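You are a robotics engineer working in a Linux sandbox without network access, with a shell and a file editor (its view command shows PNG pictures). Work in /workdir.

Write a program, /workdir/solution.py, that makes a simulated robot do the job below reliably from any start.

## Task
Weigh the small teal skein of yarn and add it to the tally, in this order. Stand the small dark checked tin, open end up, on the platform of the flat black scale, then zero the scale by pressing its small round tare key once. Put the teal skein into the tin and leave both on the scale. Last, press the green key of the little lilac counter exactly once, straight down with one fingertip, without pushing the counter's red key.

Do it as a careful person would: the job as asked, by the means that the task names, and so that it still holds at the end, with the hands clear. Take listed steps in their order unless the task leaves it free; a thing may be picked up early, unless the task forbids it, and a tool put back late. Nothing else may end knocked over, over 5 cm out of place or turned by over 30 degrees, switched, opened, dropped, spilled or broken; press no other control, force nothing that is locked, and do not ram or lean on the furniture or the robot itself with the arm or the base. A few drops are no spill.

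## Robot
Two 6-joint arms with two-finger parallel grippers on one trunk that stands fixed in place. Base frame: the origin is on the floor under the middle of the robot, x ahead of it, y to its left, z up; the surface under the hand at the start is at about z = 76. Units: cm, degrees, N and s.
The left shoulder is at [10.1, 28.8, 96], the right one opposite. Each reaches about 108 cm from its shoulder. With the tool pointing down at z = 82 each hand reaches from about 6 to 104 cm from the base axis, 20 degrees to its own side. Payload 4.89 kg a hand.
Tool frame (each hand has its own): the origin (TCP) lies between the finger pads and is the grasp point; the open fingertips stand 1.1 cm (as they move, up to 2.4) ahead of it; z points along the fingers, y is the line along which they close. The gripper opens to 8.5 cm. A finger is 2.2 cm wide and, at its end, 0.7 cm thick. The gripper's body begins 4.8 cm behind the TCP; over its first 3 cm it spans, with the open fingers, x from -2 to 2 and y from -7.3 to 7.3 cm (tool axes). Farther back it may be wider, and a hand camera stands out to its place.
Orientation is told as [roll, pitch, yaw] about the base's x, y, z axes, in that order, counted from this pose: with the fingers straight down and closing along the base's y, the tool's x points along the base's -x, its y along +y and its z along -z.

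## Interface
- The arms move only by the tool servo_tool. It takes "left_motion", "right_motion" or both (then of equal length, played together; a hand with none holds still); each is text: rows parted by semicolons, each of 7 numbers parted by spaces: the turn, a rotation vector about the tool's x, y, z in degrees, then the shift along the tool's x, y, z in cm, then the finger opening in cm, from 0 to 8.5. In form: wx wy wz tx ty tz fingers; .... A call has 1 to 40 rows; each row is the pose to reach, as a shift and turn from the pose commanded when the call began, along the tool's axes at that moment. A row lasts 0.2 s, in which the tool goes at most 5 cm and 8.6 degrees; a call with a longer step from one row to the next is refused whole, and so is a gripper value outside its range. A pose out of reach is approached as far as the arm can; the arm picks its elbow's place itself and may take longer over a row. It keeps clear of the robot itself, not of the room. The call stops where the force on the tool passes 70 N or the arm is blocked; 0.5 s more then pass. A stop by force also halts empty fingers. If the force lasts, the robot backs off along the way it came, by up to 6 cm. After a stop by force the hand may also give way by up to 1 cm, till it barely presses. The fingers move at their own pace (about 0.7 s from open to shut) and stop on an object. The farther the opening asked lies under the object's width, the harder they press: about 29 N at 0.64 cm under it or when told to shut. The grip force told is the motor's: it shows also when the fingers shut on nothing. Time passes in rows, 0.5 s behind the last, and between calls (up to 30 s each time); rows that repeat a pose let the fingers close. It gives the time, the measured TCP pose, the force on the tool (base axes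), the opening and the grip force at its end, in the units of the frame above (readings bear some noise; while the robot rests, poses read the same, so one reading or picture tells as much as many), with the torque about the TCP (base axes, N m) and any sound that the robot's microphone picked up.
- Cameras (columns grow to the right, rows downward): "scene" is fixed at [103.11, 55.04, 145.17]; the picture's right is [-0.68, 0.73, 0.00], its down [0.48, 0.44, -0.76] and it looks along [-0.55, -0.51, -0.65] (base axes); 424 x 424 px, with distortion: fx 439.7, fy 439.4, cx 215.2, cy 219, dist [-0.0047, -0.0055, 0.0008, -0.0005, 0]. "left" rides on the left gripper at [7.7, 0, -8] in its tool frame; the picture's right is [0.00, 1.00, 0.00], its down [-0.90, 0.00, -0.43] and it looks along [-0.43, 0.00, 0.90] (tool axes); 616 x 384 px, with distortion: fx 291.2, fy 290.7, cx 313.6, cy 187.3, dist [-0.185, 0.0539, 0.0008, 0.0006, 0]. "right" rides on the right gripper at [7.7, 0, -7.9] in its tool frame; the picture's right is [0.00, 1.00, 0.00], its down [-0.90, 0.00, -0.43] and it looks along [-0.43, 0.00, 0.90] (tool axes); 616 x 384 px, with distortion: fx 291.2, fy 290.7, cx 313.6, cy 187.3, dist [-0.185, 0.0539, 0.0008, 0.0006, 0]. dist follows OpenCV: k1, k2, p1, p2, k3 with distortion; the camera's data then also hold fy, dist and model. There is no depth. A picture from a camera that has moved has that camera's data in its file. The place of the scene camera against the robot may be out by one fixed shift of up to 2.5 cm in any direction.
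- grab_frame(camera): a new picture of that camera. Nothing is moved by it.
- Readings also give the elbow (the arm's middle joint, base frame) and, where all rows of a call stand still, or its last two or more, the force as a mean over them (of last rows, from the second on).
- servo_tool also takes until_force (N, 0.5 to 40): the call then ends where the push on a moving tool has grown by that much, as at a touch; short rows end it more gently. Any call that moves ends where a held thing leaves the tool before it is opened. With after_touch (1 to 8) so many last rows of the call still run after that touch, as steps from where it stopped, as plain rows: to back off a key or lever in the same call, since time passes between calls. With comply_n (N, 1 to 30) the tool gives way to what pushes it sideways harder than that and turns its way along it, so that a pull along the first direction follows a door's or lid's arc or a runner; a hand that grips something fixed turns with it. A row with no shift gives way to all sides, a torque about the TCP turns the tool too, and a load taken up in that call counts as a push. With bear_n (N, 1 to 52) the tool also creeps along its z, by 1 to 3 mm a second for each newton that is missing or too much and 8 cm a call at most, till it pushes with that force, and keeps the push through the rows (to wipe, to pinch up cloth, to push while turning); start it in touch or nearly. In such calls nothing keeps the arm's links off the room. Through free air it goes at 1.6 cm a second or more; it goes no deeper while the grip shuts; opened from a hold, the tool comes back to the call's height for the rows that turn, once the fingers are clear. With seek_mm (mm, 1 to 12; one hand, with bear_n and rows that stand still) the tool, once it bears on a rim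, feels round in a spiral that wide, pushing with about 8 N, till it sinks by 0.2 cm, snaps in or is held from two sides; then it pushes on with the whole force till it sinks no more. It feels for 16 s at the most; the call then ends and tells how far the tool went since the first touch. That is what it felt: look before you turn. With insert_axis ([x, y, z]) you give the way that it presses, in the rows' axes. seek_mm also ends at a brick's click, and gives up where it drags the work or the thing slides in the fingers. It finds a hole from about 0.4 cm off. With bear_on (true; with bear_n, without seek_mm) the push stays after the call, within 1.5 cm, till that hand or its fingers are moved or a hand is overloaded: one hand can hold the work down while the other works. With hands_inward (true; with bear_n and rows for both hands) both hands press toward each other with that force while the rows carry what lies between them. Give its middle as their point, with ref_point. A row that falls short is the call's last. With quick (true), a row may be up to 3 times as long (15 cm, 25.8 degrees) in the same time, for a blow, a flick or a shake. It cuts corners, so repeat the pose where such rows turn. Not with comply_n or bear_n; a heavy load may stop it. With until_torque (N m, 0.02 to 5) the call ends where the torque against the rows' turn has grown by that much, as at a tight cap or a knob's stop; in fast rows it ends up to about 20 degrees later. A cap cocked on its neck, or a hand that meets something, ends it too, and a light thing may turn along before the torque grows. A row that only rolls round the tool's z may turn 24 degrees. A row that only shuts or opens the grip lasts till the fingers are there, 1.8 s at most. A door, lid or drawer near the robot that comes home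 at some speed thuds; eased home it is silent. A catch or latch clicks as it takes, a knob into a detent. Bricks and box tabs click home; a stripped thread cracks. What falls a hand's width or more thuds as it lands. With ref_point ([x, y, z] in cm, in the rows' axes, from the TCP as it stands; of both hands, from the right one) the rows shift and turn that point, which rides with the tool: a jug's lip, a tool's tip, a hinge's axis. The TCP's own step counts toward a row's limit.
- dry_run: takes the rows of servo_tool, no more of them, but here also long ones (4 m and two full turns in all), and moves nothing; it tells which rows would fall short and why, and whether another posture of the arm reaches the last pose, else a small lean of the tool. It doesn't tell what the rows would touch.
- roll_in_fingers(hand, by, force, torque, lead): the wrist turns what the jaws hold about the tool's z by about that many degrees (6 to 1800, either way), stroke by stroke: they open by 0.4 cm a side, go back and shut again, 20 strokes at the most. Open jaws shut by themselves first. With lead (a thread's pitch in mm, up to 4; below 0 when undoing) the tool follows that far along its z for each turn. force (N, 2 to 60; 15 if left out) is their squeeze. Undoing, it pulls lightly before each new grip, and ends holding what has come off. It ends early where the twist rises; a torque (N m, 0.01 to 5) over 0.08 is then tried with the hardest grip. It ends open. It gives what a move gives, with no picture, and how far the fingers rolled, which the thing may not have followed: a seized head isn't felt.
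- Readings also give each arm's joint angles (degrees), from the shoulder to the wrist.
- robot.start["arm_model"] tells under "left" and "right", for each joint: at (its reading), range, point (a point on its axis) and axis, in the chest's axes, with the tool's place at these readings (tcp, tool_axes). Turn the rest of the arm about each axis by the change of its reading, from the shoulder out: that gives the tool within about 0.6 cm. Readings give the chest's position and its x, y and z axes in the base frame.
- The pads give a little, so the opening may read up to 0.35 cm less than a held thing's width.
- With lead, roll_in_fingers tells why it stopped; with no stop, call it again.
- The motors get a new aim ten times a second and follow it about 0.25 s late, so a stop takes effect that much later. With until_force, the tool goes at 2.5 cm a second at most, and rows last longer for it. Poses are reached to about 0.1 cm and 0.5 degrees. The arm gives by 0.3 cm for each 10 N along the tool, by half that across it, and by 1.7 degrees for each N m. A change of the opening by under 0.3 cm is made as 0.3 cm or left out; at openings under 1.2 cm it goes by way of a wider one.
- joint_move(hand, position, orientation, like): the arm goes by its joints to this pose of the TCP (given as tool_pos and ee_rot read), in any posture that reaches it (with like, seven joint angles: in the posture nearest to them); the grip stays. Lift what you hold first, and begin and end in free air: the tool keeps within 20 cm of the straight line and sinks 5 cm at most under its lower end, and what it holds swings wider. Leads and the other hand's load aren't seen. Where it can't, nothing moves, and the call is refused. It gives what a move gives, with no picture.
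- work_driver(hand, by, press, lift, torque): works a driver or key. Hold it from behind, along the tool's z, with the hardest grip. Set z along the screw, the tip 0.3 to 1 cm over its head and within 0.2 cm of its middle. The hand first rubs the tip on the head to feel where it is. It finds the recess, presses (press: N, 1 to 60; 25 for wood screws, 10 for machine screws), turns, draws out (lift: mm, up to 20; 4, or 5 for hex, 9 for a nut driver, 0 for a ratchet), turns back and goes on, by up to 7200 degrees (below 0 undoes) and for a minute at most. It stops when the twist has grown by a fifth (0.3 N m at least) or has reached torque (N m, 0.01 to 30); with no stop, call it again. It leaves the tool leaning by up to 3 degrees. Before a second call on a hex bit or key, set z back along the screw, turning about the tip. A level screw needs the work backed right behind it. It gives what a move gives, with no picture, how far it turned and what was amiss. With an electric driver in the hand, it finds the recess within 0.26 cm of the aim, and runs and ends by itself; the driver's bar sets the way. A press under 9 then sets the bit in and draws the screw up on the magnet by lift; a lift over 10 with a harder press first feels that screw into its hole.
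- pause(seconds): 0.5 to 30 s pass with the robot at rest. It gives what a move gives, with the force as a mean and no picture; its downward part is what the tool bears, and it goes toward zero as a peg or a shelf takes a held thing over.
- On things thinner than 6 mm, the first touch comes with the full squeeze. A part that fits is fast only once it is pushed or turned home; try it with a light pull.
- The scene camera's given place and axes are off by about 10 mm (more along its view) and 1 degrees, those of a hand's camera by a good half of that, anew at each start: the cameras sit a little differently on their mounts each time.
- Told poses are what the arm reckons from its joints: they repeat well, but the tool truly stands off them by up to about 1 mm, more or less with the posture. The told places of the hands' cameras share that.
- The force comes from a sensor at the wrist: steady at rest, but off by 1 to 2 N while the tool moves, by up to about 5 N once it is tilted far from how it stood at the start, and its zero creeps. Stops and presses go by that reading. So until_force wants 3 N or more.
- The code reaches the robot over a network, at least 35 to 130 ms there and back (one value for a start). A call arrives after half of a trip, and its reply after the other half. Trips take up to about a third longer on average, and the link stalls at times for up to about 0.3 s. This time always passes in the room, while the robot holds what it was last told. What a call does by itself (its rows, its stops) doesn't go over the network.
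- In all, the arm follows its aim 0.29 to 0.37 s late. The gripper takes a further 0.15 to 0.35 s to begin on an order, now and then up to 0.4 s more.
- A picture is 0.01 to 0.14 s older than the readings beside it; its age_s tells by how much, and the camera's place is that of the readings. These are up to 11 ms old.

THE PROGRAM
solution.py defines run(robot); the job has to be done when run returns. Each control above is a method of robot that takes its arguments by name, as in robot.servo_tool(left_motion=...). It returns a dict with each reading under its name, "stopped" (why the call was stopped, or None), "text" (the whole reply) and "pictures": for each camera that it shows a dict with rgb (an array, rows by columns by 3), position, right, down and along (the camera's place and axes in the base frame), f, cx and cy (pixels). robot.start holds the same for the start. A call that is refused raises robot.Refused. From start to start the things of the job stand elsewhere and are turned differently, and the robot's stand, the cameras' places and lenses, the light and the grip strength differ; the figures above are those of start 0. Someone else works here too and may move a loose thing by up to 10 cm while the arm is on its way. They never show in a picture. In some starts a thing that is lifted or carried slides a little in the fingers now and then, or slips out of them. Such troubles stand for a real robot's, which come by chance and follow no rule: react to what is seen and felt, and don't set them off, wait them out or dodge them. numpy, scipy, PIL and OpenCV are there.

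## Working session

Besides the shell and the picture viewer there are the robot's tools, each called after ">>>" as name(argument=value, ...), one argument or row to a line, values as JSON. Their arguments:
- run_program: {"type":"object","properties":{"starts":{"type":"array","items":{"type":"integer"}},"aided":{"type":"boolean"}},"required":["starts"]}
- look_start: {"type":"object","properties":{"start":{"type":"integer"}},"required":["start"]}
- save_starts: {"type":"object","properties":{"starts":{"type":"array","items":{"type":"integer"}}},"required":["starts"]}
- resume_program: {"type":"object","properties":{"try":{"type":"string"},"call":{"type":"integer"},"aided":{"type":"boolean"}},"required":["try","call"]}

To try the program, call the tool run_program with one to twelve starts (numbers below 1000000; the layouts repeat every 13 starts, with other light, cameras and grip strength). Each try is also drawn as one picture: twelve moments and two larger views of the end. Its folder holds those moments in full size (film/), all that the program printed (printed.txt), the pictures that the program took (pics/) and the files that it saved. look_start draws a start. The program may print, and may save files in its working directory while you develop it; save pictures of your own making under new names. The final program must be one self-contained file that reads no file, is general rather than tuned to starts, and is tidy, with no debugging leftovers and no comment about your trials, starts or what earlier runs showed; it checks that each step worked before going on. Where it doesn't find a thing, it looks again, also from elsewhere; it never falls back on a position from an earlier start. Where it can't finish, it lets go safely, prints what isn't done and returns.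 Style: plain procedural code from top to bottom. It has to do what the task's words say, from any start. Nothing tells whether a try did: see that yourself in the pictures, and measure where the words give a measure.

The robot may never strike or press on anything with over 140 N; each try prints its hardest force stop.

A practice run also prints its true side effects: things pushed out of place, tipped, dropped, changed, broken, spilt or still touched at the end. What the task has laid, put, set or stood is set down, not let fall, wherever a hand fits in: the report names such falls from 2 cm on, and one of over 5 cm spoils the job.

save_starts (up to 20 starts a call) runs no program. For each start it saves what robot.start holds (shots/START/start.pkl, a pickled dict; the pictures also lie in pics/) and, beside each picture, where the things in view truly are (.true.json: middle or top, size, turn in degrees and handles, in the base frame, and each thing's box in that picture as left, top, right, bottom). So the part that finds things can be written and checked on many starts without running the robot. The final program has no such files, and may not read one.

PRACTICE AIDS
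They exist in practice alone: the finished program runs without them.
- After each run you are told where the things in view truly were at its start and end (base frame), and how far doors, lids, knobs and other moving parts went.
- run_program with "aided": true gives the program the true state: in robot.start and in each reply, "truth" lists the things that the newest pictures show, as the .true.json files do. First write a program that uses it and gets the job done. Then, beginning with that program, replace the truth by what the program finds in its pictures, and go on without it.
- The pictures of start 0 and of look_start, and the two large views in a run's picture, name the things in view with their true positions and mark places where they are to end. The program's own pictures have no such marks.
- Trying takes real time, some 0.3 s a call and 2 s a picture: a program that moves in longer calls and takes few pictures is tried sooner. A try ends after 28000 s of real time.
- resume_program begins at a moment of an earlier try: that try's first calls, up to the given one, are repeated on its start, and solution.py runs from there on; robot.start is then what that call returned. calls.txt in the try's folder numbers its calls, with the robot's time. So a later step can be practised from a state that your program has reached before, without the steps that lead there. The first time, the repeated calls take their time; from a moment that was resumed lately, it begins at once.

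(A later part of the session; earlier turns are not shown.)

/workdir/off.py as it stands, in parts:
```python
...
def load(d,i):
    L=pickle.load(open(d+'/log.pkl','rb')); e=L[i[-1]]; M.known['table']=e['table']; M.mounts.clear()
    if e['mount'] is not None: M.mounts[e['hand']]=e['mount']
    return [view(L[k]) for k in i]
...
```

View /workdir/v/sheet.png

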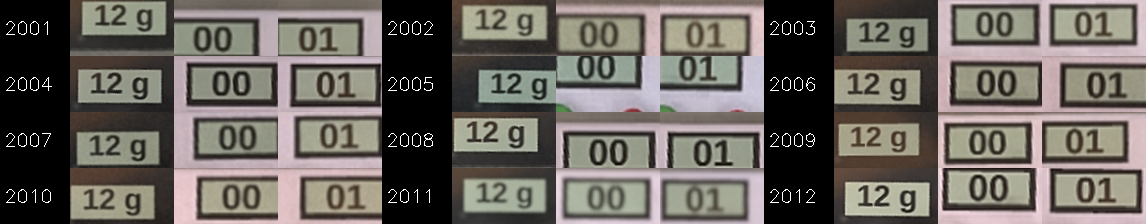

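>>> run_program(
  starts=[31417,52718,77001,90210,123456,250007,333333,404040,567890,681234,777777,999001],
  aided=false,
)

```text
start 31417: the program ran to its end; ended at 281 s after 234 calls; force stops 0; side effects: none; picture: runs/013_start31417/film.png
truly, at the start (base frame, cm): pin tin middle [56.7, 8.5, 78.2], turned 70.0 degrees; yarn scale pan top [71.8, -11.6, 77.8], turned -90.0 degrees; yarn scale tare button middle [61.4, -17.1, 77.9], slid to -0.0 (shut 0.0, open 0.2); mini skein middle [47.6, -6.9, 77.6], turned 88.0 degrees; pin tin top [56.7, 8.5, 76.4], turned 70.0 degrees; count key middle [67.2, 22.2, 78.6], slid to -0.0 (shut 0.0, open 0.3); zero key middle [67.2, 18.4, 78.6], slid to -0.0 (shut 0.0, open 0.3); knitting mill crank middle [58.0, 35.8, 93.7], turned to 0.0 degrees (shut 0.0, open 360.0); winder core middle [50.5, -35.5, 79.2], turned to 0.0 degrees (shut 0.0, open 360.0); yarn ball middle [52.0, 30.0, 79.9], turned -145.0 degrees; ball winder crank middle [44.4, -46.0, 83.2], turned to 0.0 degrees (shut 0.0, open 360.0); yarn scale middle [70.0, -11.6, 76.9], turned -90.0 degrees; row counter middle [68.3, 20.4, 77.1], turned -90.0 degrees; needle ring middle [58.0, 52.0, 100.0], turned to 0.0 degrees (shut 0.0, open 360.0); crochet hook middle [70.3, 8.4, 76.5], turned -80.0 degrees; carder crank middle [95.0, -27.9, 87.0], turned to 0.0 degrees (shut 0.0, open 360.0)
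truly, at the end (base frame, cm): pin tin middle [71.8, -11.6, 80.0], turned 70.0 degrees; yarn scale pan top [71.8, -11.6, 77.8], turned -90.0 degrees; yarn scale tare button middle [61.4, -17.1, 77.9], slid to -0.0 (shut 0.0, open 0.2); mini skein middle [71.8, -11.9, 81.6], turned -97.0 degrees; pin tin top [71.8, -11.6, 78.2], turned 70.0 degrees; count key middle [67.2, 22.2, 78.6], slid to -0.0 (shut 0.0, open 0.3); zero key middle [67.2, 18.4, 78.6], slid to -0.0 (shut 0.0, open 0.3); knitting mill crank middle [58.0, 35.8, 93.7], turned to 0.0 degrees (shut 0.0, open 360.0); row counter middle [68.3, 20.4, 77.1], turned -90.0 degrees; yarn ball middle [52.0, 30.0, 79.9], turned -145.0 degrees; crochet hook middle [70.3, 8.4, 76.5], turned -80.0 degrees; needle ring middle [58.0, 52.0, 100.0], turned to 0.0 degrees (shut 0.0, open 360.0); ball winder crank middle [44.4, -46.0, 83.2], turned to 0.0 degrees (shut 0.0, open 360.0); back shaft knob middle [86.8, 51.1, 90.6], slid to -0.0 (shut 0.0, open 3.5); winder core middle [50.5, -35.5, 79.2], turned to 0.0 degrees (shut 0.0, open 360.0); front shaft knob middle [90.2, 49.7, 90.6], slid to -0.0 (shut 0.0, open 3.5)
truly, parts that move: yarn scale tare button slides from 0 (shut) to 2 (open) mm: -0 at the start, -0 to 2 on the way, -0 at the end; count key slides from 0 (shut) to 3 (open) mm: -0 at the start, -0 to 3 on the way, -0 at the end; zero key slides from 0 (shut) to 3 (open) mm: -0 at the start, -0 to -0 on the way, -0 at the end; knitting mill crank turns from 0 (shut) to 360 (open) degrees: 0 at the start, 0 to 0 on the way, 0 at the end; winder core turns from 0 (shut) to 360 (open) degrees: 0 at the start, 0 to 0 on the way, 0 at the end; ball winder crank turns from 0 (shut) to 360 (open) degrees: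 0 at the start, 0 to 0 on the way, 0 at the end; needle ring turns from 0 (shut) to 360 (open) degrees: 0 at the start, 0 to 0 on the way, 0 at the end; carder crank turns from 0 (shut) to 360 (open) degrees: 0 at the start, 0 to 0 on the way, 0 at the end
Done: the skein is weighed in the tin and counted.

start 52718: the program ran to its end; ended at 281 s after 235 calls; force stops 0; side effects: none; picture: runs/013_start52718/film.png
truly, at the start (base frame, cm): pin tin middle [44.3, 17.7, 78.2], turned -73.0 degrees; yarn scale pan top [66.8, -5.9, 77.8], turned -90.0 degrees; yarn scale tare button middle [56.4, -11.4, 77.9], slid to -0.0 (shut 0.0, open 0.2); mini skein middle [42.9, 4.6, 77.6], turned 8.0 degrees; pin tin top [44.3, 17.7, 76.4], turned -73.0 degrees; count key middle [62.2, 27.9, 78.6], slid to -0.0 (shut 0.0, open 0.3); zero key middle [62.2, 24.1, 78.6], slid to -0.0 (shut 0.0, open 0.3); needle ring middle [53.0, 57.0, 100.0], turned to 0.0 degrees (shut 0.0, open 360.0); knitting mill crank middle [53.0, 40.8, 93.7], turned to 0.0 degrees (shut 0.0, open 360.0); yarn scale middle [65.0, -5.9, 76.9], turned -90.0 degrees; back shaft knob middle [81.8, 56.8, 90.6], slid to -0.0 (shut 0.0, open 3.5); winder core middle [45.5, -30.5, 79.2], turned to 0.0 degrees (shut 0.0, open 360.0); front shaft knob middle [85.2, 55.4, 90.6], slid to -0.0 (shut 0.0, open 3.5); carder crank middle [90.0, -22.9, 87.0], turned to 0.0 degrees (shut 0.0, open 360.0); yarn ball middle [47.0, 35.0, 79.9], turned -145.0 degrees; loom beater middle [92.0, 56.1, 92.4], turned to 0.0 degrees (shut 0.0, open 32.0)
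truly, at the end (base frame, cm): pin tin middle [66.7, -6.0, 80.0], turned -73.0 degrees; yarn scale pan top [66.8, -5.9, 77.8], turned -90.0 degrees; yarn scale tare button middle [56.4, -11.4, 77.9], slid to -0.0 (shut 0.0, open 0.2); mini skein middle [66.7, -6.1, 81.6], turned -108.0 degrees; pin tin top [66.7, -6.0, 78.2], turned -73.0 degrees; count key middle [62.2, 27.9, 78.6], slid to -0.0 (shut 0.0, open 0.3); zero key middle [62.2, 24.1, 78.6], slid to -0.0 (shut 0.0, open 0.3); knitting mill crank middle [53.0, 40.8, 93.7], turned to 0.0 degrees (shut 0.0, open 360.0); row counter middle [63.3, 26.1, 77.1], turned -90.0 degrees; yarn ball middle [47.0, 35.0, 79.9], turned -145.0 degrees; crochet hook middle [65.3, 14.1, 76.5], turned -80.0 degrees; ball winder crank middle [39.4, -41.0, 83.2], turned to 0.0 degrees (shut 0.0, open 360.0); back shaft knob middle [81.8, 56.8, 90.6], slid to -0.0 (shut 0.0, open 3.5); winder core middle [45.5, -30.5, 79.2], turned to 0.0 degrees (shut 0.0, open 360.0); front shaft knob middle [85.2, 55.4, 90.6], slid to -0.0 (shut 0.0, open 3.5); yarn scale middle [65.0, -5.9, 76.9], turned -90.0 degrees
truly, parts that move: yarn scale tare button slides from 0 (shut) to 2 (open) mm: -0 at the start, -0 to 2 on the way, -0 at the end; count key slides from 0 (shut) to 3 (open) mm: -0 at the start, -0 to 3 on the way, -0 at the end; zero key slides from 0 (shut) to 3 (open) mm: -0 at the start, -0 to -0 on the way, -0 at the end; needle ring turns from 0 (shut) to 360 (open) degrees: 0 at the start, 0 to 0 on the way, 0 at the end; knitting mill crank turns from 0 (shut) to 360 (open) degrees: 0 at the start, 0 to 0 on the way, 0 at the end; back shaft knob slides from 0 (shut) to 35 (open) mm: -0 at the start, -0 to -0 on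 the way, -0 at the end; winder core turns from 0 (shut) to 360 (open) degrees: 0 at the start, 0 to 0 on the way, 0 at the end; front shaft knob slides from 0 (shut) to 35 (open) mm: -0 at the start, -0 to -0 on the way, -0 at the end
Done: the skein is weighed in the tin and counted.

start 77001: the program ran to its end; ended at 268 s after 224 calls; force stops 0; side effects: none; picture: runs/013_start77001/film.png
truly, at the start (base frame, cm): pin tin middle [54.3, 27.0, 78.2], turned -87.0 degrees; yarn scale pan top [71.8, -1.1, 77.8], turned -90.0 degrees; yarn scale tare button middle [61.4, -6.6, 77.9], slid to -0.0 (shut 0.0, open 0.2); mini skein middle [46.1, 1.3, 77.6], turned 55.0 degrees; pin tin top [54.3, 27.0, 76.4], turned -87.0 degrees; count key middle [67.2, 32.7, 78.6], slid to -0.0 (shut 0.0, open 0.3); zero key middle [67.2, 28.9, 78.6], slid to -0.0 (shut 0.0, open 0.3); knitting mill crank middle [58.0, 45.8, 93.7], turned to 0.0 degrees (shut 0.0, open 360.0); yarn scale middle [70.0, -1.1, 76.9], turned -90.0 degrees; needle ring middle [58.0, 62.0, 100.0], turned to 0.0 degrees (shut 0.0, open 360.0); winder core middle [50.5, -25.5, 79.2], turned to 0.0 degrees (shut 0.0, open 360.0); yarn ball middle [52.0, 40.0, 79.9], turned -145.0 degrees; row counter middle [68.3, 30.9, 77.1], turned -90.0 degrees; crochet hook middle [70.3, 18.9, 76.5], turned -80.0 degrees; ball winder crank middle [44.4, -36.0, 83.2], turned to 0.0 degrees (shut 0.0, open 360.0); carder crank middle [95.0, -17.9, 87.0], turned to 0.0 degrees (shut 0.0, open 360.0)
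truly, at the end (base frame, cm): pin tin middle [71.7, -1.1, 80.0], turned -82.0 degrees; yarn scale pan top [71.8, -1.1, 77.8], turned -90.0 degrees; yarn scale tare button middle [61.4, -6.6, 77.9], slid to -0.0 (shut 0.0, open 0.2); mini skein middle [71.6, -0.7, 81.6], turned 102.0 degrees; pin tin top [71.7, -1.1, 78.2], turned -82.0 degrees; count key middle [67.2, 32.7, 78.6], slid to -0.0 (shut 0.0, open 0.3); zero key middle [67.2, 28.9, 78.6], slid to -0.0 (shut 0.0, open 0.3); knitting mill crank middle [58.0, 45.8, 93.7], turned to 0.0 degrees (shut 0.0, open 360.0); row counter middle [68.3, 30.9, 77.1], turned -90.0 degrees; yarn ball middle [52.0, 40.0, 79.9], turned -145.0 degrees; crochet hook middle [70.3, 18.9, 76.5], turned -80.0 degrees; ball winder crank middle [44.4, -36.0, 83.2], turned to 0.0 degrees (shut 0.0, open 360.0); back shaft knob middle [86.8, 61.6, 90.6], slid to -0.0 (shut 0.0, open 3.5); front shaft knob middle [90.2, 60.2, 90.6], slid to -0.0 (shut 0.0, open 3.5); winder core middle [50.5, -25.5, 79.2], turned to 0.0 degrees (shut 0.0, open 360.0); yarn scale middle [70.0, -1.1, 76.9], turned -90.0 degrees
truly, parts that move: yarn scale tare button slides from 0 (shut) to 2 (open) mm: -0 at the start, -0 to 2 on the way, -0 at the end; count key slides from 0 (shut) to 3 (open) mm: -0 at the start, -0 to 3 on the way, -0 at the end; zero key slides from 0 (shut) to 3 (open) mm: -0 at the start, -0 to -0 on the way, -0 at the end; knitting mill crank turns from 0 (shut) to 360 (open) degrees: 0 at the start, 0 to 0 on the way, 0 at the end; needle ring turns from 0 (shut) to 360 (open) degrees: 0 at the start, 0 to 0 on the way, 0 at the end; winder core turns from 0 (shut) to 360 (open) degrees: 0 at the start, 0 to 0 on the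 way, 0 at the end; ball winder crank turns from 0 (shut) to 360 (open) degrees: 0 at the start, 0 to 0 on the way, 0 at the end; carder crank turns from 0 (shut) to 360 (open) degrees: 0 at the start, 0 to 0 on the way, 0 at the end
Done: the skein is weighed in the tin and counted.

start 90210: the program ran to its end; ended at 295 s after 242 calls; force stops 0; side effects: none; picture: runs/013_start90210/film.png
truly, at the start (base frame, cm): pin tin middle [44.3, 17.7, 78.2], turned -73.0 degrees; yarn scale pan top [66.8, -5.9, 77.8], turned -90.0 degrees; yarn scale tare button middle [56.4, -11.4, 77.9], slid to -0.0 (shut 0.0, open 0.2); mini skein middle [42.9, 4.6, 77.6], turned 8.0 degrees; pin tin top [44.3, 17.7, 76.4], turned -73.0 degrees; count key middle [62.2, 27.9, 78.6], slid to -0.0 (shut 0.0, open 0.3); zero key middle [62.2, 24.1, 78.6], slid to -0.0 (shut 0.0, open 0.3); knitting mill crank middle [53.0, 40.8, 93.7], turned to 0.0 degrees (shut 0.0, open 360.0); needle ring middle [53.0, 57.0, 100.0], turned to 0.0 degrees (shut 0.0, open 360.0); yarn ball middle [47.0, 35.0, 79.9], turned -145.0 degrees; row counter middle [63.3, 26.1, 77.1], turned -90.0 degrees; back shaft knob middle [81.8, 56.8, 90.6], slid to -0.0 (shut 0.0, open 3.5); crochet hook middle [65.3, 14.1, 76.5], turned -80.0 degrees; winder core middle [45.5, -30.5, 79.2], turned to 0.0 degrees (shut 0.0, open 360.0); front shaft knob middle [85.2, 55.4, 90.6], slid to -0.0 (shut 0.0, open 3.5); yarn scale middle [65.0, -5.9, 76.9], turned -90.0 degrees
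truly, at the end (base frame, cm): pin tin middle [66.7, -6.0, 80.0], turned -73.0 degrees; yarn scale pan top [66.8, -5.9, 77.8], turned -90.0 degrees; yarn scale tare button middle [56.4, -11.4, 77.9], slid to -0.0 (shut 0.0, open 0.2); mini skein middle [66.7, -6.1, 81.6], turned -91.0 degrees; pin tin top [66.7, -6.0, 78.2], turned -73.0 degrees; count key middle [62.2, 27.9, 78.6], slid to -0.0 (shut 0.0, open 0.3); zero key middle [62.2, 24.1, 78.6], slid to -0.0 (shut 0.0, open 0.3); knitting mill crank middle [53.0, 40.8, 93.7], turned to 0.0 degrees (shut 0.0, open 360.0); row counter middle [63.3, 26.1, 77.1], turned -90.0 degrees; yarn ball middle [47.0, 35.0, 79.9], turned -145.0 degrees; crochet hook middle [65.3, 14.1, 76.5], turned -80.0 degrees; ball winder crank middle [39.4, -41.0, 83.2], turned to 0.0 degrees (shut 0.0, open 360.0); back shaft knob middle [81.8, 56.8, 90.6], slid to -0.0 (shut 0.0, open 3.5); winder core middle [45.5, -30.5, 79.2], turned to 0.0 degrees (shut 0.0, open 360.0); front shaft knob middle [85.2, 55.4, 90.6], slid to -0.0 (shut 0.0, open 3.5); yarn scale middle [65.0, -5.9, 76.9], turned -90.0 degrees
truly, parts that move: yarn scale tare button slides from 0 (shut) to 2 (open) mm: -0 at the start, -0 to 2 on the way, -0 at the end; count key slides from 0 (shut) to 3 (open) mm: -0 at the start, -0 to 3 on the way, -0 at the end; zero key slides from 0 (shut) to 3 (open) mm: -0 at the start, -0 to -0 on the way, -0 at the end; knitting mill crank turns from 0 (shut) to 360 (open) degrees: 0 at the start, 0 to 0 on the way, 0 at the end; needle ring turns from 0 (shut) to 360 (open) degrees: 0 at the start, 0 to 0 on the way, 0 at the end; back shaft knob slides from 0 (shut) to 35 (open) mm: -0 at the start, -0 to -0 on the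 way, -0 at the end; winder core turns from 0 (shut) to 360 (open) degrees: 0 at the start, 0 to 0 on the way, 0 at the end; front shaft knob slides from 0 (shut) to 35 (open) mm: -0 at the start, -0 to -0 on the way, -0 at the end
Done: the skein is weighed in the tin and counted.

start 123456: the program ran to its end; ended at 288 s after 221 calls; force stops 0; side effects: none; picture: runs/013_start123456/film.png
truly, at the start (base frame, cm): pin tin middle [47.1, 7.7, 78.2], turned 172.0 degrees; yarn scale pan top [71.8, -16.7, 77.8], turned -90.0 degrees; yarn scale tare button middle [61.4, -22.2, 77.9], slid to -0.0 (shut 0.0, open 0.2); mini skein middle [46.2, -8.0, 77.6], turned 156.0 degrees; pin tin top [47.1, 7.7, 76.4], turned 172.0 degrees; count key middle [67.2, 17.1, 78.6], slid to -0.0 (shut 0.0, open 0.3); zero key middle [67.2, 13.3, 78.6], slid to -0.0 (shut 0.0, open 0.3); knitting mill crank middle [58.0, 35.8, 93.7], turned to 0.0 degrees (shut 0.0, open 360.0); needle ring middle [58.0, 52.0, 100.0], turned to 0.0 degrees (shut 0.0, open 360.0); winder core middle [50.5, -35.5, 79.2], turned to 0.0 degrees (shut 0.0, open 360.0); yarn guide middle [43.7, 49.2, 96.4], slid to -0.0 (shut 0.0, open 1.2); ball winder crank middle [44.4, -46.0, 83.2], turned to 0.0 degrees (shut 0.0, open 360.0); yarn ball middle [52.0, 30.0, 79.9], turned -145.0 degrees; yarn scale middle [70.0, -16.7, 76.9], turned -90.0 degrees; row counter middle [68.3, 15.3, 77.1], turned -90.0 degrees; back shaft knob middle [86.8, 46.0, 90.6], slid to -0.0 (shut 0.0, open 3.5)
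truly, at the end (base frame, cm): pin tin middle [71.6, -16.8, 80.0], turned 174.0 degrees; yarn scale pan top [71.8, -16.7, 77.8], turned -90.0 degrees; yarn scale tare button middle [61.4, -22.2, 77.9], slid to -0.0 (shut 0.0, open 0.2); mini skein middle [71.6, -17.0, 81.6], turned 60.0 degrees; pin tin top [71.6, -16.8, 78.2], turned 174.0 degrees; count key middle [67.2, 17.1, 78.6], slid to -0.0 (shut 0.0, open 0.3); zero key middle [67.2, 13.3, 78.6], slid to -0.0 (shut 0.0, open 0.3); knitting mill crank middle [58.0, 35.8, 93.7], turned to 0.0 degrees (shut 0.0, open 360.0); row counter middle [68.3, 15.3, 77.1], turned -90.0 degrees; crochet hook middle [70.3, 3.3, 76.5], turned -80.0 degrees; yarn ball middle [52.0, 30.0, 79.9], turned -145.0 degrees; ball winder crank middle [44.4, -46.0, 83.2], turned to 0.0 degrees (shut 0.0, open 360.0); back shaft knob middle [86.8, 46.0, 90.6], slid to -0.0 (shut 0.0, open 3.5); winder core middle [50.5, -35.5, 79.2], turned to 0.0 degrees (shut 0.0, open 360.0); front shaft knob middle [90.2, 44.6, 90.6], slid to -0.0 (shut 0.0, open 3.5); yarn scale middle [70.0, -16.7, 76.9], turned -90.0 degrees
truly, parts that move: yarn scale tare button slides from 0 (shut) to 2 (open) mm: -0 at the start, -0 to 2 on the way, -0 at the end; count key slides from 0 (shut) to 3 (open) mm: -0 at the start, -0 to 3 on the way, -0 at the end; zero key slides from 0 (shut) to 3 (open) mm: -0 at the start, -0 to -0 on the way, -0 at the end; knitting mill crank turns from 0 (shut) to 360 (open) degrees: 0 at the start, 0 to 0 on the way, 0 at the end; needle ring turns from 0 (shut) to 360 (open) degrees: 0 at the start, 0 to 0 on the way, 0 at the end; winder core turns from 0 (shut) to 360 (open) degrees: 0 at the start, 0 to 0 on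 the way, 0 at the end; yarn guide slides from 0 (shut) to 12 (open) mm: -0 at the start, -0 to -0 on the way, -0 at the end; ball winder crank turns from 0 (shut) to 360 (open) degrees: 0 at the start, 0 to 0 on the way, 0 at the end
Done: the skein is weighed in the tin and counted.

start 250007: the program ran to its end; ended at 266 s after 221 calls; force stops 0; side effects: none; picture: runs/013_start250007/film.png
truly, at the start (base frame, cm): pin tin middle [61.5, 21.9, 78.2], turned 80.0 degrees; yarn scale pan top [76.8, 0.1, 77.8], turned -90.0 degrees; yarn scale tare button middle [66.4, -5.4, 77.9], slid to -0.0 (shut 0.0, open 0.2); mini skein middle [51.2, 14.4, 77.6], turned -122.0 degrees; pin tin top [61.5, 21.9, 76.4], turned 80.0 degrees; count key middle [72.2, 33.9, 78.6], slid to -0.0 (shut 0.0, open 0.3); zero key middle [72.2, 30.1, 78.6], slid to -0.0 (shut 0.0, open 0.3); knitting mill crank middle [63.0, 45.8, 93.7], turned to 0.0 degrees (shut 0.0, open 360.0); needle ring middle [63.0, 62.0, 100.0], turned to 0.0 degrees (shut 0.0, open 360.0); winder core middle [55.5, -25.5, 79.2], turned to 0.0 degrees (shut 0.0, open 360.0); yarn ball middle [57.0, 40.0, 79.9], turned -145.0 degrees; ball winder crank middle [49.4, -36.0, 83.2], turned to 0.0 degrees (shut 0.0, open 360.0); row counter middle [73.3, 32.1, 77.1], turned -90.0 degrees; yarn scale middle [75.0, 0.1, 76.9], turned -90.0 degrees; crochet hook middle [75.3, 20.1, 76.5], turned -80.0 degrees; back shaft knob middle [91.8, 62.8, 90.6], slid to -0.0 (shut 0.0, open 3.5)
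truly, at the end (base frame, cm): pin tin middle [76.9, 0.2, 80.0], turned 80.0 degrees; yarn scale pan top [76.8, 0.1, 77.8], turned -90.0 degrees; yarn scale tare button middle [66.4, -5.4, 77.9], slid to -0.0 (shut 0.0, open 0.2); mini skein middle [76.9, 0.2, 81.6], turned -155.0 degrees; pin tin top [76.9, 0.2, 78.2], turned 80.0 degrees; count key middle [72.2, 33.9, 78.6], slid to -0.0 (shut 0.0, open 0.3); zero key middle [72.2, 30.1, 78.6], slid to -0.0 (shut 0.0, open 0.3); knitting mill crank middle [63.0, 45.8, 93.7], turned to 0.0 degrees (shut 0.0, open 360.0); row counter middle [73.3, 32.1, 77.1], turned -90.0 degrees; crochet hook middle [75.3, 20.1, 76.5], turned -80.0 degrees; yarn ball middle [57.0, 40.0, 79.9], turned -145.0 degrees; ball winder crank middle [49.4, -36.0, 83.2], turned to 0.0 degrees (shut 0.0, open 360.0); yarn scale middle [75.0, 0.1, 76.9], turned -90.0 degrees; winder core middle [55.5, -25.5, 79.2], turned to 0.0 degrees (shut 0.0, open 360.0); back shaft knob middle [91.8, 62.8, 90.6], slid to -0.0 (shut 0.0, open 3.5); front shaft knob middle [95.2, 61.4, 90.6], slid to -0.0 (shut 0.0, open 3.5)
truly, parts that move: yarn scale tare button slides from 0 (shut) to 2 (open) mm: -0 at the start, -0 to 2 on the way, -0 at the end; count key slides from 0 (shut) to 3 (open) mm: -0 at the start, -0 to 2.9 on the way, -0 at the end; zero key slides from 0 (shut) to 3 (open) mm: -0 at the start, -0 to -0 on the way, -0 at the end; knitting mill crank turns from 0 (shut) to 360 (open) degrees: 0 at the start, 0 to 0 on the way, 0 at the end; needle ring turns from 0 (shut) to 360 (open) degrees: 0 at the start, 0 to 0 on the way, 0 at the end; winder core turns from 0 (shut) to 360 (open) degrees: 0 at the start, 0 to 0 on the way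, 0 at the end; ball winder crank turns from 0 (shut) to 360 (open) degrees: 0 at the start, 0 to 0 on the way, 0 at the end; back shaft knob slides from 0 (shut) to 35 (open) mm: -0 at the start, -0 to -0 on the way, -0 at the end
Done: the skein is weighed in the tin and counted.

start 333333: the program ran to its end; ended at 270 s after 222 calls; force stops 0; side effects: none; picture: runs/013_start333333/film.png
truly, at the start (base frame, cm): pin tin middle [53.9, 21.1, 78.2], turned 11.0 degrees; yarn scale pan top [76.8, -3.9, 77.8], turned -90.0 degrees; yarn scale tare button middle [66.4, -9.4, 77.9], slid to -0.0 (shut 0.0, open 0.2); mini skein middle [54.3, 8.7, 77.6], turned -13.0 degrees; pin tin top [53.9, 21.1, 76.4], turned 11.0 degrees; count key middle [72.2, 29.9, 78.6], slid to -0.0 (shut 0.0, open 0.3); zero key middle [72.2, 26.1, 78.6], slid to -0.0 (shut 0.0, open 0.3); winder core middle [55.5, -25.5, 79.2], turned to 0.0 degrees (shut 0.0, open 360.0); knitting mill crank middle [63.0, 45.8, 93.7], turned to 0.0 degrees (shut 0.0, open 360.0); ball winder crank middle [49.4, -36.0, 83.2], turned to 0.0 degrees (shut 0.0, open 360.0); yarn scale middle [75.0, -3.9, 76.9], turned -90.0 degrees; yarn ball middle [57.0, 40.0, 79.9], turned -145.0 degrees; yarn guide middle [48.7, 59.2, 96.4], slid to -0.0 (shut 0.0, open 1.2); needle ring middle [63.0, 62.0, 100.0], turned to 0.0 degrees (shut 0.0, open 360.0); carder crank middle [100.0, -17.9, 87.0], turned to 0.0 degrees (shut 0.0, open 360.0); row counter middle [73.3, 28.1, 77.1], turned -90.0 degrees
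truly, at the end (base frame, cm): pin tin middle [76.7, -3.9, 80.0], turned 11.0 degrees; yarn scale pan top [76.8, -3.9, 77.8], turned -90.0 degrees; yarn scale tare button middle [66.4, -9.4, 77.9], slid to -0.0 (shut 0.0, open 0.2); mini skein middle [76.7, -4.4, 81.6], turned 90.0 degrees; pin tin top [76.7, -3.9, 78.2], turned 11.0 degrees; count key middle [72.2, 29.9, 78.6], slid to -0.0 (shut 0.0, open 0.3); zero key middle [72.2, 26.1, 78.6], slid to -0.0 (shut 0.0, open 0.3); knitting mill crank middle [63.0, 45.8, 93.7], turned to 0.0 degrees (shut 0.0, open 360.0); row counter middle [73.3, 28.1, 77.1], turned -90.0 degrees; yarn ball middle [57.0, 40.0, 79.9], turned -145.0 degrees; crochet hook middle [75.3, 16.1, 76.5], turned -80.0 degrees; ball winder crank middle [49.4, -36.0, 83.2], turned to 0.0 degrees (shut 0.0, open 360.0); needle ring middle [63.0, 62.0, 100.0], turned to 0.0 degrees (shut 0.0, open 360.0); back shaft knob middle [91.8, 58.8, 90.6], slid to -0.0 (shut 0.0, open 3.5); front shaft knob middle [95.2, 57.4, 90.6], slid to -0.0 (shut 0.0, open 3.5); yarn guide middle [48.7, 59.2, 96.4], slid to -0.0 (shut 0.0, open 1.2)
truly, parts that move: yarn scale tare button slides from 0 (shut) to 2 (open) mm: -0 at the start, -0 to 2 on the way, -0 at the end; count key slides from 0 (shut) to 3 (open) mm: -0 at the start, -0 to 3 on the way, -0 at the end; zero key slides from 0 (shut) to 3 (open) mm: -0 at the start, -0 to -0 on the way, -0 at the end; winder core turns from 0 (shut) to 360 (open) degrees: 0 at the start, 0 to 0 on the way, 0 at the end; knitting mill crank turns from 0 (shut) to 360 (open) degrees: 0 at the start, 0 to 0 on the way, 0 at the end; ball winder crank turns from 0 (shut) to 360 (open) degrees: 0 at the start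, 0 to 0 on the way, 0 at the end; yarn guide slides from 0 (shut) to 12 (open) mm: -0 at the start, -0 to -0 on the way, -0 at the end; needle ring turns from 0 (shut) to 360 (open) degrees: 0 at the start, 0 to 0 on the way, 0 at the end
Done: the skein is weighed in the tin and counted.

start 404040: the program ran to its end; ended at 279 s after 222 calls; force stops 0; side effects: none; picture: runs/013_start404040/film.png
truly, at the start (base frame, cm): pin tin middle [53.9, 21.1, 78.2], turned 11.0 degrees; yarn scale pan top [76.8, -3.9, 77.8], turned -90.0 degrees; yarn scale tare button middle [66.4, -9.4, 77.9], slid to -0.0 (shut 0.0, open 0.2); mini skein middle [54.3, 8.7, 77.6], turned -13.0 degrees; pin tin top [53.9, 21.1, 76.4], turned 11.0 degrees; count key middle [72.2, 29.9, 78.6], slid to -0.0 (shut 0.0, open 0.3); zero key middle [72.2, 26.1, 78.6], slid to -0.0 (shut 0.0, open 0.3); knitting mill crank middle [63.0, 45.8, 93.7], turned to 0.0 degrees (shut 0.0, open 360.0); needle ring middle [63.0, 62.0, 100.0], turned to 0.0 degrees (shut 0.0, open 360.0); yarn guide middle [48.7, 59.2, 96.4], slid to -0.0 (shut 0.0, open 1.2); yarn ball middle [57.0, 40.0, 79.9], turned -145.0 degrees; winder core middle [55.5, -25.5, 79.2], turned to 0.0 degrees (shut 0.0, open 360.0); ball winder crank middle [49.4, -36.0, 83.2], turned to 0.0 degrees (shut 0.0, open 360.0); row counter middle [73.3, 28.1, 77.1], turned -90.0 degrees; back shaft knob middle [91.8, 58.8, 90.6], slid to -0.0 (shut 0.0, open 3.5); yarn scale middle [75.0, -3.9, 76.9], turned -90.0 degrees
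truly, at the end (base frame, cm): pin tin middle [76.7, -4.1, 80.0], turned 11.0 degrees; yarn scale pan top [76.8, -3.9, 77.8], turned -90.0 degrees; yarn scale tare button middle [66.4, -9.4, 77.9], slid to -0.0 (shut 0.0, open 0.2); mini skein middle [76.7, -4.3, 81.6], turned 100.0 degrees; pin tin top [76.7, -4.1, 78.2], turned 11.0 degrees; count key middle [72.3, 29.9, 78.6], slid to -0.0 (shut 0.0, open 0.3); zero key middle [72.3, 26.1, 78.6], slid to -0.0 (shut 0.0, open 0.3); knitting mill crank middle [63.0, 45.8, 93.7], turned to 0.0 degrees (shut 0.0, open 360.0); row counter middle [73.3, 28.1, 77.1], turned -90.0 degrees; yarn ball middle [57.0, 40.0, 79.9], turned -145.0 degrees; crochet hook middle [75.3, 16.1, 76.5], turned -80.0 degrees; ball winder crank middle [49.4, -36.0, 83.2], turned to 0.0 degrees (shut 0.0, open 360.0); back shaft knob middle [91.8, 58.8, 90.6], slid to -0.0 (shut 0.0, open 3.5); front shaft knob middle [95.2, 57.4, 90.6], slid to -0.0 (shut 0.0, open 3.5); yarn guide middle [48.7, 59.2, 96.4], slid to -0.0 (shut 0.0, open 1.2); winder core middle [55.5, -25.5, 79.2], turned to 0.0 degrees (shut 0.0, open 360.0)
truly, parts that move: yarn scale tare button slides from 0 (shut) to 2 (open) mm: -0 at the start, -0 to 2 on the way, -0 at the end; count key slides from 0 (shut) to 3 (open) mm: -0 at the start, -0 to 3 on the way, -0 at the end; zero key slides from 0 (shut) to 3 (open) mm: -0 at the start, -0 to -0 on the way, -0 at the end; knitting mill crank turns from 0 (shut) to 360 (open) degrees: 0 at the start, 0 to 0 on the way, 0 at the end; needle ring turns from 0 (shut) to 360 (open) degrees: 0 at the start, 0 to 0 on the way, 0 at the end; yarn guide slides from 0 (shut) to 12 (open) mm: -0 at the start, -0 to -0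 on the way, -0 at the end; winder core turns from 0 (shut) to 360 (open) degrees: 0 at the start, 0 to 0 on the way, 0 at the end; ball winder crank turns from 0 (shut) to 360 (open) degrees: 0 at the start, 0 to 0 on the way, 0 at the end
Done: the skein is weighed in the tin and counted.

start 567890: the program ran to its end; ended at 268 s after 223 calls; force stops 0; side effects: none; picture: runs/013_start567890/film.png
truly, at the start (base frame, cm): pin tin middle [47.1, 22.2, 78.2], turned -158.0 degrees; yarn scale pan top [71.8, -1.5, 77.8], turned -90.0 degrees; yarn scale tare button middle [61.4, -7.0, 77.9], slid to -0.0 (shut 0.0, open 0.2); mini skein middle [48.7, 9.3, 77.6], turned -171.0 degrees; pin tin top [47.1, 22.2, 76.4], turned -158.0 degrees; count key middle [67.2, 32.3, 78.6], slid to -0.0 (shut 0.0, open 0.3); zero key middle [67.2, 28.5, 78.6], slid to -0.0 (shut 0.0, open 0.3); knitting mill crank middle [58.0, 45.8, 93.7], turned to 0.0 degrees (shut 0.0, open 360.0); needle ring middle [58.0, 62.0, 100.0], turned to 0.0 degrees (shut 0.0, open 360.0); winder core middle [50.5, -25.5, 79.2], turned to 0.0 degrees (shut 0.0, open 360.0); yarn scale middle [70.0, -1.5, 76.9], turned -90.0 degrees; yarn ball middle [52.0, 40.0, 79.9], turned -145.0 degrees; ball winder crank middle [44.4, -36.0, 83.2], turned to 0.0 degrees (shut 0.0, open 360.0); row counter middle [68.3, 30.5, 77.1], turned -90.0 degrees; back shaft knob middle [86.8, 61.2, 90.6], slid to -0.0 (shut 0.0, open 3.5); front shaft knob middle [90.2, 59.8, 90.6], slid to -0.0 (shut 0.0, open 3.5)
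truly, at the end (base frame, cm): pin tin middle [71.9, -1.4, 80.0], turned -158.0 degrees; yarn scale pan top [71.8, -1.5, 77.8], turned -90.0 degrees; yarn scale tare button middle [61.4, -7.0, 77.9], slid to -0.0 (shut 0.0, open 0.2); mini skein middle [71.8, -1.8, 81.6], turned 72.0 degrees; pin tin top [71.9, -1.4, 78.2], turned -158.0 degrees; count key middle [67.2, 32.3, 78.6], slid to -0.0 (shut 0.0, open 0.3); zero key middle [67.2, 28.5, 78.6], slid to -0.0 (shut 0.0, open 0.3); knitting mill crank middle [58.0, 45.8, 93.7], turned to 0.0 degrees (shut 0.0, open 360.0); row counter middle [68.3, 30.5, 77.1], turned -90.0 degrees; yarn ball middle [52.0, 40.0, 79.9], turned -145.0 degrees; crochet hook middle [70.3, 18.5, 76.5], turned -80.0 degrees; needle ring middle [58.0, 62.0, 100.0], turned to 0.0 degrees (shut 0.0, open 360.0); ball winder crank middle [44.4, -36.0, 83.2], turned to 0.0 degrees (shut 0.0, open 360.0); back shaft knob middle [86.8, 61.2, 90.6], slid to -0.0 (shut 0.0, open 3.5); front shaft knob middle [90.2, 59.8, 90.6], slid to -0.0 (shut 0.0, open 3.5); winder core middle [50.5, -25.5, 79.2], turned to 0.0 degrees (shut 0.0, open 360.0)
truly, parts that move: yarn scale tare button slides from 0 (shut) to 2 (open) mm: -0 at the start, -0 to 2 on the way, -0 at the end; count key slides from 0 (shut) to 3 (open) mm: -0 at the start, -0 to 3 on the way, -0 at the end; zero key slides from 0 (shut) to 3 (open) mm: -0 at the start, -0 to -0 on the way, -0 at the end; knitting mill crank turns from 0 (shut) to 360 (open) degrees: 0 at the start, 0 to 0 on the way, 0 at the end; needle ring turns from 0 (shut) to 360 (open) degrees: 0 at the start, 0 to 0 on the way, 0 at the end; winder core turns from 0 (shut) to 360 (open) degrees: 0 at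 the start, 0 to 0 on the way, 0 at the end; ball winder crank turns from 0 (shut) to 360 (open) degrees: 0 at the start, 0 to 0 on the way, 0 at the end; back shaft knob slides from 0 (shut) to 35 (open) mm: -0 at the start, -0 to -0 on the way, -0 at the end
Done: the skein is weighed in the tin and counted.

start 681234: the program ran to its end; ended at 269 s after 221 calls; force stops 0; side effects: none; picture: runs/013_start681234/film.png
truly, at the start (base frame, cm): pin tin middle [47.1, 7.7, 78.2], turned 172.0 degrees; yarn scale pan top [71.8, -16.7, 77.8], turned -90.0 degrees; yarn scale tare button middle [61.4, -22.2, 77.9], slid to -0.0 (shut 0.0, open 0.2); mini skein middle [46.2, -8.0, 77.6], turned 156.0 degrees; pin tin top [47.1, 7.7, 76.4], turned 172.0 degrees; count key middle [67.2, 17.1, 78.6], slid to -0.0 (shut 0.0, open 0.3); zero key middle [67.2, 13.3, 78.6], slid to -0.0 (shut 0.0, open 0.3); knitting mill crank middle [58.0, 35.8, 93.7], turned to 0.0 degrees (shut 0.0, open 360.0); needle ring middle [58.0, 52.0, 100.0], turned to 0.0 degrees (shut 0.0, open 360.0); back shaft knob middle [86.8, 46.0, 90.6], slid to -0.0 (shut 0.0, open 3.5); front shaft knob middle [90.2, 44.6, 90.6], slid to -0.0 (shut 0.0, open 3.5); yarn ball middle [52.0, 30.0, 79.9], turned -145.0 degrees; winder core middle [50.5, -35.5, 79.2], turned to 0.0 degrees (shut 0.0, open 360.0); loom beater middle [97.0, 45.3, 92.4], turned to 0.0 degrees (shut 0.0, open 32.0); row counter middle [68.3, 15.3, 77.1], turned -90.0 degrees; table loom middle [97.5, 45.3, 91.0], turned 90.0 degrees
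truly, at the end (base frame, cm): pin tin middle [71.7, -16.8, 80.0], turned 172.0 degrees; yarn scale pan top [71.8, -16.7, 77.8], turned -90.0 degrees; yarn scale tare button middle [61.4, -22.2, 77.9], slid to -0.0 (shut 0.0, open 0.2); mini skein middle [71.7, -16.9, 81.6], turned 107.0 degrees; pin tin top [71.7, -16.8, 78.2], turned 172.0 degrees; count key middle [67.2, 17.1, 78.6], slid to -0.0 (shut 0.0, open 0.3); zero key middle [67.2, 13.3, 78.6], slid to -0.0 (shut 0.0, open 0.3); row counter middle [68.3, 15.3, 77.1], turned -90.0 degrees; crochet hook middle [70.3, 3.3, 76.5], turned -80.0 degrees; yarn ball middle [52.0, 30.0, 79.9], turned -145.0 degrees; ball winder crank middle [44.4, -46.0, 83.2], turned to 0.0 degrees (shut 0.0, open 360.0); needle ring middle [58.0, 52.0, 100.0], turned to 0.0 degrees (shut 0.0, open 360.0); back shaft knob middle [86.8, 46.0, 90.6], slid to -0.0 (shut 0.0, open 3.5); winder core middle [50.5, -35.5, 79.2], turned to 0.0 degrees (shut 0.0, open 360.0); front shaft knob middle [90.2, 44.6, 90.6], slid to -0.0 (shut 0.0, open 3.5); yarn scale middle [70.0, -16.7, 76.9], turned -90.0 degrees
truly, parts that move: yarn scale tare button slides from 0 (shut) to 2 (open) mm: -0 at the start, -0 to 2 on the way, -0 at the end; count key slides from 0 (shut) to 3 (open) mm: -0 at the start, -0 to 3 on the way, -0 at the end; zero key slides from 0 (shut) to 3 (open) mm: -0 at the start, -0 to -0 on the way, -0 at the end; knitting mill crank turns from 0 (shut) to 360 (open) degrees: 0 at the start, 0 to 0 on the way, 0 at the end; needle ring turns from 0 (shut) to 360 (open) degrees: 0 at the start, 0 to 0 on the way, 0 at the end; back shaft knob slides from 0 (shut) to 35 (open) mm: -0 at the start, -0 to -0 on the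 way, -0 at the end; front shaft knob slides from 0 (shut) to 35 (open) mm: -0 at the start, -0 to -0 on the way, -0 at the end; winder core turns from 0 (shut) to 360 (open) degrees: 0 at the start, 0 to 0 on the way, 0 at the end
Done: the skein is weighed in the tin and counted.

start 777777: the program ran to its end; ended at 283 s after 223 calls; force stops 0; side effects: none; picture: runs/013_start777777/film.png
truly, at the start (base frame, cm): pin tin middle [53.9, 21.1, 78.2], turned 11.0 degrees; yarn scale pan top [76.8, -3.9, 77.8], turned -90.0 degrees; yarn scale tare button middle [66.4, -9.4, 77.9], slid to -0.0 (shut 0.0, open 0.2); mini skein middle [54.3, 8.7, 77.6], turned -13.0 degrees; pin tin top [53.9, 21.1, 76.4], turned 11.0 degrees; count key middle [72.2, 29.9, 78.6], slid to -0.0 (shut 0.0, open 0.3); zero key middle [72.2, 26.1, 78.6], slid to -0.0 (shut 0.0, open 0.3); knitting mill crank middle [63.0, 45.8, 93.7], turned to 0.0 degrees (shut 0.0, open 360.0); winder core middle [55.5, -25.5, 79.2], turned to 0.0 degrees (shut 0.0, open 360.0); yarn ball middle [57.0, 40.0, 79.9], turned -145.0 degrees; ball winder crank middle [49.4, -36.0, 83.2], turned to 0.0 degrees (shut 0.0, open 360.0); yarn scale middle [75.0, -3.9, 76.9], turned -90.0 degrees; needle ring middle [63.0, 62.0, 100.0], turned to 0.0 degrees (shut 0.0, open 360.0); row counter middle [73.3, 28.1, 77.1], turned -90.0 degrees; crochet hook middle [75.3, 16.1, 76.5], turned -80.0 degrees
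truly, at the end (base frame, cm): pin tin middle [76.8, -3.9, 80.0], turned 11.0 degrees; yarn scale pan top [76.8, -3.9, 77.8], turned -90.0 degrees; yarn scale tare button middle [66.4, -9.4, 77.9], slid to -0.0 (shut 0.0, open 0.2); mini skein middle [76.7, -4.2, 81.6], turned 121.0 degrees; pin tin top [76.8, -3.9, 78.2], turned 11.0 degrees; count key middle [72.2, 29.9, 78.6], slid to -0.0 (shut 0.0, open 0.3); zero key middle [72.2, 26.1, 78.6], slid to -0.0 (shut 0.0, open 0.3); knitting mill crank middle [63.0, 45.8, 93.7], turned to 0.0 degrees (shut 0.0, open 360.0); row counter middle [73.3, 28.1, 77.1], turned -90.0 degrees; yarn ball middle [57.0, 40.0, 79.9], turned -145.0 degrees; crochet hook middle [75.3, 16.1, 76.5], turned -80.0 degrees; ball winder crank middle [49.4, -36.0, 83.2], turned to 0.0 degrees (shut 0.0, open 360.0); needle ring middle [63.0, 62.0, 100.0], turned to 0.0 degrees (shut 0.0, open 360.0); back shaft knob middle [91.8, 58.8, 90.6], slid to -0.0 (shut 0.0, open 3.5); front shaft knob middle [95.2, 57.4, 90.6], slid to -0.0 (shut 0.0, open 3.5); winder core middle [55.5, -25.5, 79.2], turned to 0.0 degrees (shut 0.0, open 360.0)
truly, parts that move: yarn scale tare button slides from 0 (shut) to 2 (open) mm: -0 at the start, -0 to 1.6 on the way, -0 at the end; count key slides from 0 (shut) to 3 (open) mm: -0 at the start, -0 to 3 on the way, -0 at the end; zero key slides from 0 (shut) to 3 (open) mm: -0 at the start, -0 to -0 on the way, -0 at the end; knitting mill crank turns from 0 (shut) to 360 (open) degrees: 0 at the start, 0 to 0 on the way, 0 at the end; winder core turns from 0 (shut) to 360 (open) degrees: 0 at the start, 0 to 0 on the way, 0 at the end; ball winder crank turns from 0 (shut) to 360 (open) degrees: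 0 at the start, 0 to 0 on the way, 0 at the end; needle ring turns from 0 (shut) to 360 (open) degrees: 0 at the start, 0 to 0 on the way, 0 at the end; carder crank turns from 0 (shut) to 360 (open) degrees: 0 at the start, 0 to 0 on the way, 0 at the end
Done: the skein is weighed in the tin and counted.

start 999001: the program ran to its end; ended at 279 s after 243 calls; force stops 0; side effects: none; picture: runs/013_start999001/film.png
truly, at the start (base frame, cm): pin tin middle [44.3, 17.7, 78.2], turned -73.0 degrees; yarn scale pan top [66.8, -5.9, 77.8], turned -90.0 degrees; yarn scale tare button middle [56.4, -11.4, 77.9], slid to -0.0 (shut 0.0, open 0.2); mini skein middle [42.9, 4.6, 77.6], turned 8.0 degrees; pin tin top [44.3, 17.7, 76.4], turned -73.0 degrees; count key middle [62.2, 27.9, 78.6], slid to -0.0 (shut 0.0, open 0.3); zero key middle [62.2, 24.1, 78.6], slid to -0.0 (shut 0.0, open 0.3); knitting mill crank middle [53.0, 40.8, 93.7], turned to 0.0 degrees (shut 0.0, open 360.0); needle ring middle [53.0, 57.0, 100.0], turned to 0.0 degrees (shut 0.0, open 360.0); yarn ball middle [47.0, 35.0, 79.9], turned -145.0 degrees; yarn scale middle [65.0, -5.9, 76.9], turned -90.0 degrees; row counter middle [63.3, 26.1, 77.1], turned -90.0 degrees; back shaft knob middle [81.8, 56.8, 90.6], slid to -0.0 (shut 0.0, open 3.5); winder core middle [45.5, -30.5, 79.2], turned to 0.0 degrees (shut 0.0, open 360.0); front shaft knob middle [85.2, 55.4, 90.6], slid to -0.0 (shut 0.0, open 3.5); crochet hook middle [65.3, 14.1, 76.5], turned -80.0 degrees
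truly, at the end (base frame, cm): pin tin middle [66.7, -5.9, 80.0], turned -74.0 degrees; yarn scale pan top [66.8, -5.9, 77.8], turned -90.0 degrees; yarn scale tare button middle [56.4, -11.4, 77.9], slid to -0.0 (shut 0.0, open 0.2); mini skein middle [66.6, -6.0, 81.6], turned -101.0 degrees; pin tin top [66.7, -5.9, 78.2], turned -74.0 degrees; count key middle [62.2, 27.9, 78.6], slid to -0.0 (shut 0.0, open 0.3); zero key middle [62.2, 24.1, 78.6], slid to -0.0 (shut 0.0, open 0.3); knitting mill crank middle [53.0, 40.8, 93.7], turned to 0.0 degrees (shut 0.0, open 360.0); row counter middle [63.3, 26.1, 77.1], turned -90.0 degrees; crochet hook middle [65.3, 14.1, 76.5], turned -80.0 degrees; yarn ball middle [47.0, 35.0, 79.9], turned -145.0 degrees; ball winder crank middle [39.4, -41.0, 83.2], turned to 0.0 degrees (shut 0.0, open 360.0); yarn scale middle [65.0, -5.9, 76.9], turned -90.0 degrees; winder core middle [45.5, -30.5, 79.2], turned to 0.0 degrees (shut 0.0, open 360.0); needle ring middle [53.0, 57.0, 100.0], turned to 0.0 degrees (shut 0.0, open 360.0); back shaft knob middle [81.8, 56.8, 90.6], slid to -0.0 (shut 0.0, open 3.5)
truly, parts that move: yarn scale tare button slides from 0 (shut) to 2 (open) mm: -0 at the start, -0 to 2 on the way, -0 at the end; count key slides from 0 (shut) to 3 (open) mm: -0 at the start, -0 to 3 on the way, -0 at the end; zero key slides from 0 (shut) to 3 (open) mm: -0 at the start, -0 to -0 on the way, -0 at the end; knitting mill crank turns from 0 (shut) to 360 (open) degrees: 0 at the start, 0 to 0 on the way, 0 at the end; needle ring turns from 0 (shut) to 360 (open) degrees: 0 at the start, 0 to 0 on the way, 0 at the end; back shaft knob slides from 0 (shut) to 35 (open) mm: -0 at the start, -0 to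 -0 on the way, -0 at the end; winder core turns from 0 (shut) to 360 (open) degrees: 0 at the start, 0 to 0 on the way, 0 at the end; front shaft knob slides from 0 (shut) to 35 (open) mm: -0 at the start, -0 to -0 on the way, -0 at the end
Done: the skein is weighed in the tin and counted.
```

```bash
cd /workdir && python3 sheet.py runs/013_*; cat runs/01[23]_*/printed.txt | sort | uniq -c; md5sum solution.py main.py; python3 - <<'EOF'
import glob,json
for s in (90210,999001,52718,31417):
    print(s,' '.join('%s%s:%d,%d,%d'%(f.split('/')[-1][:3],f.split('_')[-1][0],*json.load(open(f))['position']) for f in sorted(glob.glob(f'runs/013_start{s}/pics/*.json'))[14:]))
EOF
```

```text
     24 Done: the skein is weighed in the tin and counted.
68f0fc5453d1d8bf3475578afbccc905  solution.py
68f0fc5453d1d8bf3475578afbccc905  main.py
90210 053r:48,0,102 056r:48,-8,102 060r:43,-5,123 063r:43,12,123 067r:36,8,102 070r:36,17,102 076r:37,14,92 090r:48,-8,102 094r:48,0,102 097r:58,0,102 101r:59,-8,102 104r:48,-8,102 108r:48,0,102 112r:48,-11,93 122r:48,-8,102 125r:48,0,102 129r:59,0,102 132r:59,-8,102 136r:43,-5,123 139r:43,12,124 142r:35,7,102 146r:35,0,102 151r:41,4,94 157r:59,0,102 160r:59,-8,102 164r:37,0,102 167r:37,8,102 172r:45,2,94 182r:66,-17,87 189r:59,-8,102 193r:59,0,102 196r:58,0,102 199r:59,-9,102 202r:48,-8,102 206r:48,0,102 209r:43,-5,124 212r:43,12,123 218l:43,11,123 221l:43,-6,123 225l:50,-6,111 230l:54,-11,103 234l:43,2,102 238l:50,-6,99 242l:51,-13,103 247l:54,0,103 251l:56,-5,106 254l:54,18,101 258l:54,27,101 262l:54,23,92 272l:54,18,101 275l:54,27,101
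999001 052r:48,0,102 055r:48,-8,101 059r:43,-5,124 062r:43,12,124 066r:36,8,102 069r:36,17,101 075r:37,14,92 089r:48,-8,102 093r:48,0,102 096r:58,0,101 100r:59,-8,102 103r:48,-8,102 107r:48,0,102 111r:48,-11,93 121r:48,-8,102 124r:48,0,102 128r:59,0,102 131r:59,-8,101 135r:43,-5,124 138r:43,12,124 141r:35,8,102 145r:35,0,101 150r:41,4,94 156r:59,0,102 160r:59,-8,102 163r:37,0,101 166r:37,8,101 172r:42,-3,94 182r:66,-17,87 189r:59,-8,102 192r:59,0,101 196r:58,0,102 199r:58,-9,101 202r:48,-8,101 205r:48,0,102 209r:43,-5,124 212r:43,12,124 218l:43,11,123 221l:43,-6,123 225l:52,-6,111 229l:55,-11,103 234l:45,2,101 238l:51,-6,99 242l:53,-13,103 246l:56,0,103 251l:58,-5,106 254l:54,18,102 257l:54,27,102 262l:54,23,93 272l:54,27,101 276l:54,18,102
52718 053r:48,0,102 056r:48,-8,101 060r:43,-5,124 063r:43,12,124 067r:36,8,102 070r:36,17,102 076r:37,13,92 082r:36,17,101 085r:36,8,102 091r:43,17,92 105r:48,-8,102 108r:48,0,102 112r:58,0,101 115r:58,-8,102 119r:48,-8,102 122r:48,0,102 127r:48,-11,93 136r:48,-8,102 140r:48,0,101 143r:59,0,101 146r:58,-8,101 150r:43,-6,124 153r:43,12,124 157r:35,7,102 160r:35,0,101 165r:41,4,94 175r:66,-17,87 182r:58,-8,102 186r:58,0,101 189r:58,0,102 192r:58,-9,101 195r:48,-8,101 199r:48,0,101 202r:43,-5,124 205r:43,12,124 211l:43,11,123 214l:43,-6,123 218l:50,-6,111 223l:54,-11,103 227l:44,2,101 231l:50,-6,99 235l:52,-13,103 240l:55,0,103 244l:56,-5,106 247l:54,18,102 251l:54,27,102 255l:54,23,93 264l:54,18,102 267l:54,27,102
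31417 053r:53,-4,102 056r:53,-13,102 060r:43,-5,124 063r:43,12,123 067r:49,11,102 070r:48,2,102 076r:49,6,92 082r:49,11,102 085r:48,1,102 091r:46,-1,92 105r:53,-13,102 109r:53,-4,102 112r:64,-4,102 116r:64,-13,102 119r:53,-13,102 122r:53,-4,102 127r:53,-17,93 137r:53,-13,102 141r:53,-4,102 144r:64,-4,102 147r:64,-13,102 151r:43,-5,124 154r:43,12,123 158r:39,0,102 161r:39,-9,102 167r:47,-8,94 176r:71,-23,87 183r:64,-13,102 187r:64,-4,102 190r:64,-4,102 193r:64,-13,102 196r:53,-13,102 200r:53,-4,102 203r:43,-5,123 206r:43,12,123 212l:43,11,123 215l:43,-6,123 219l:56,-11,111 224l:60,-16,103 228l:49,-2,102 232l:56,-11,99 238l:60,-5,103 242l:62,-10,106 245l:59,13,101 249l:59,22,102 253l:59,17,93 263l:59,13,101 266l:59,22,102
```

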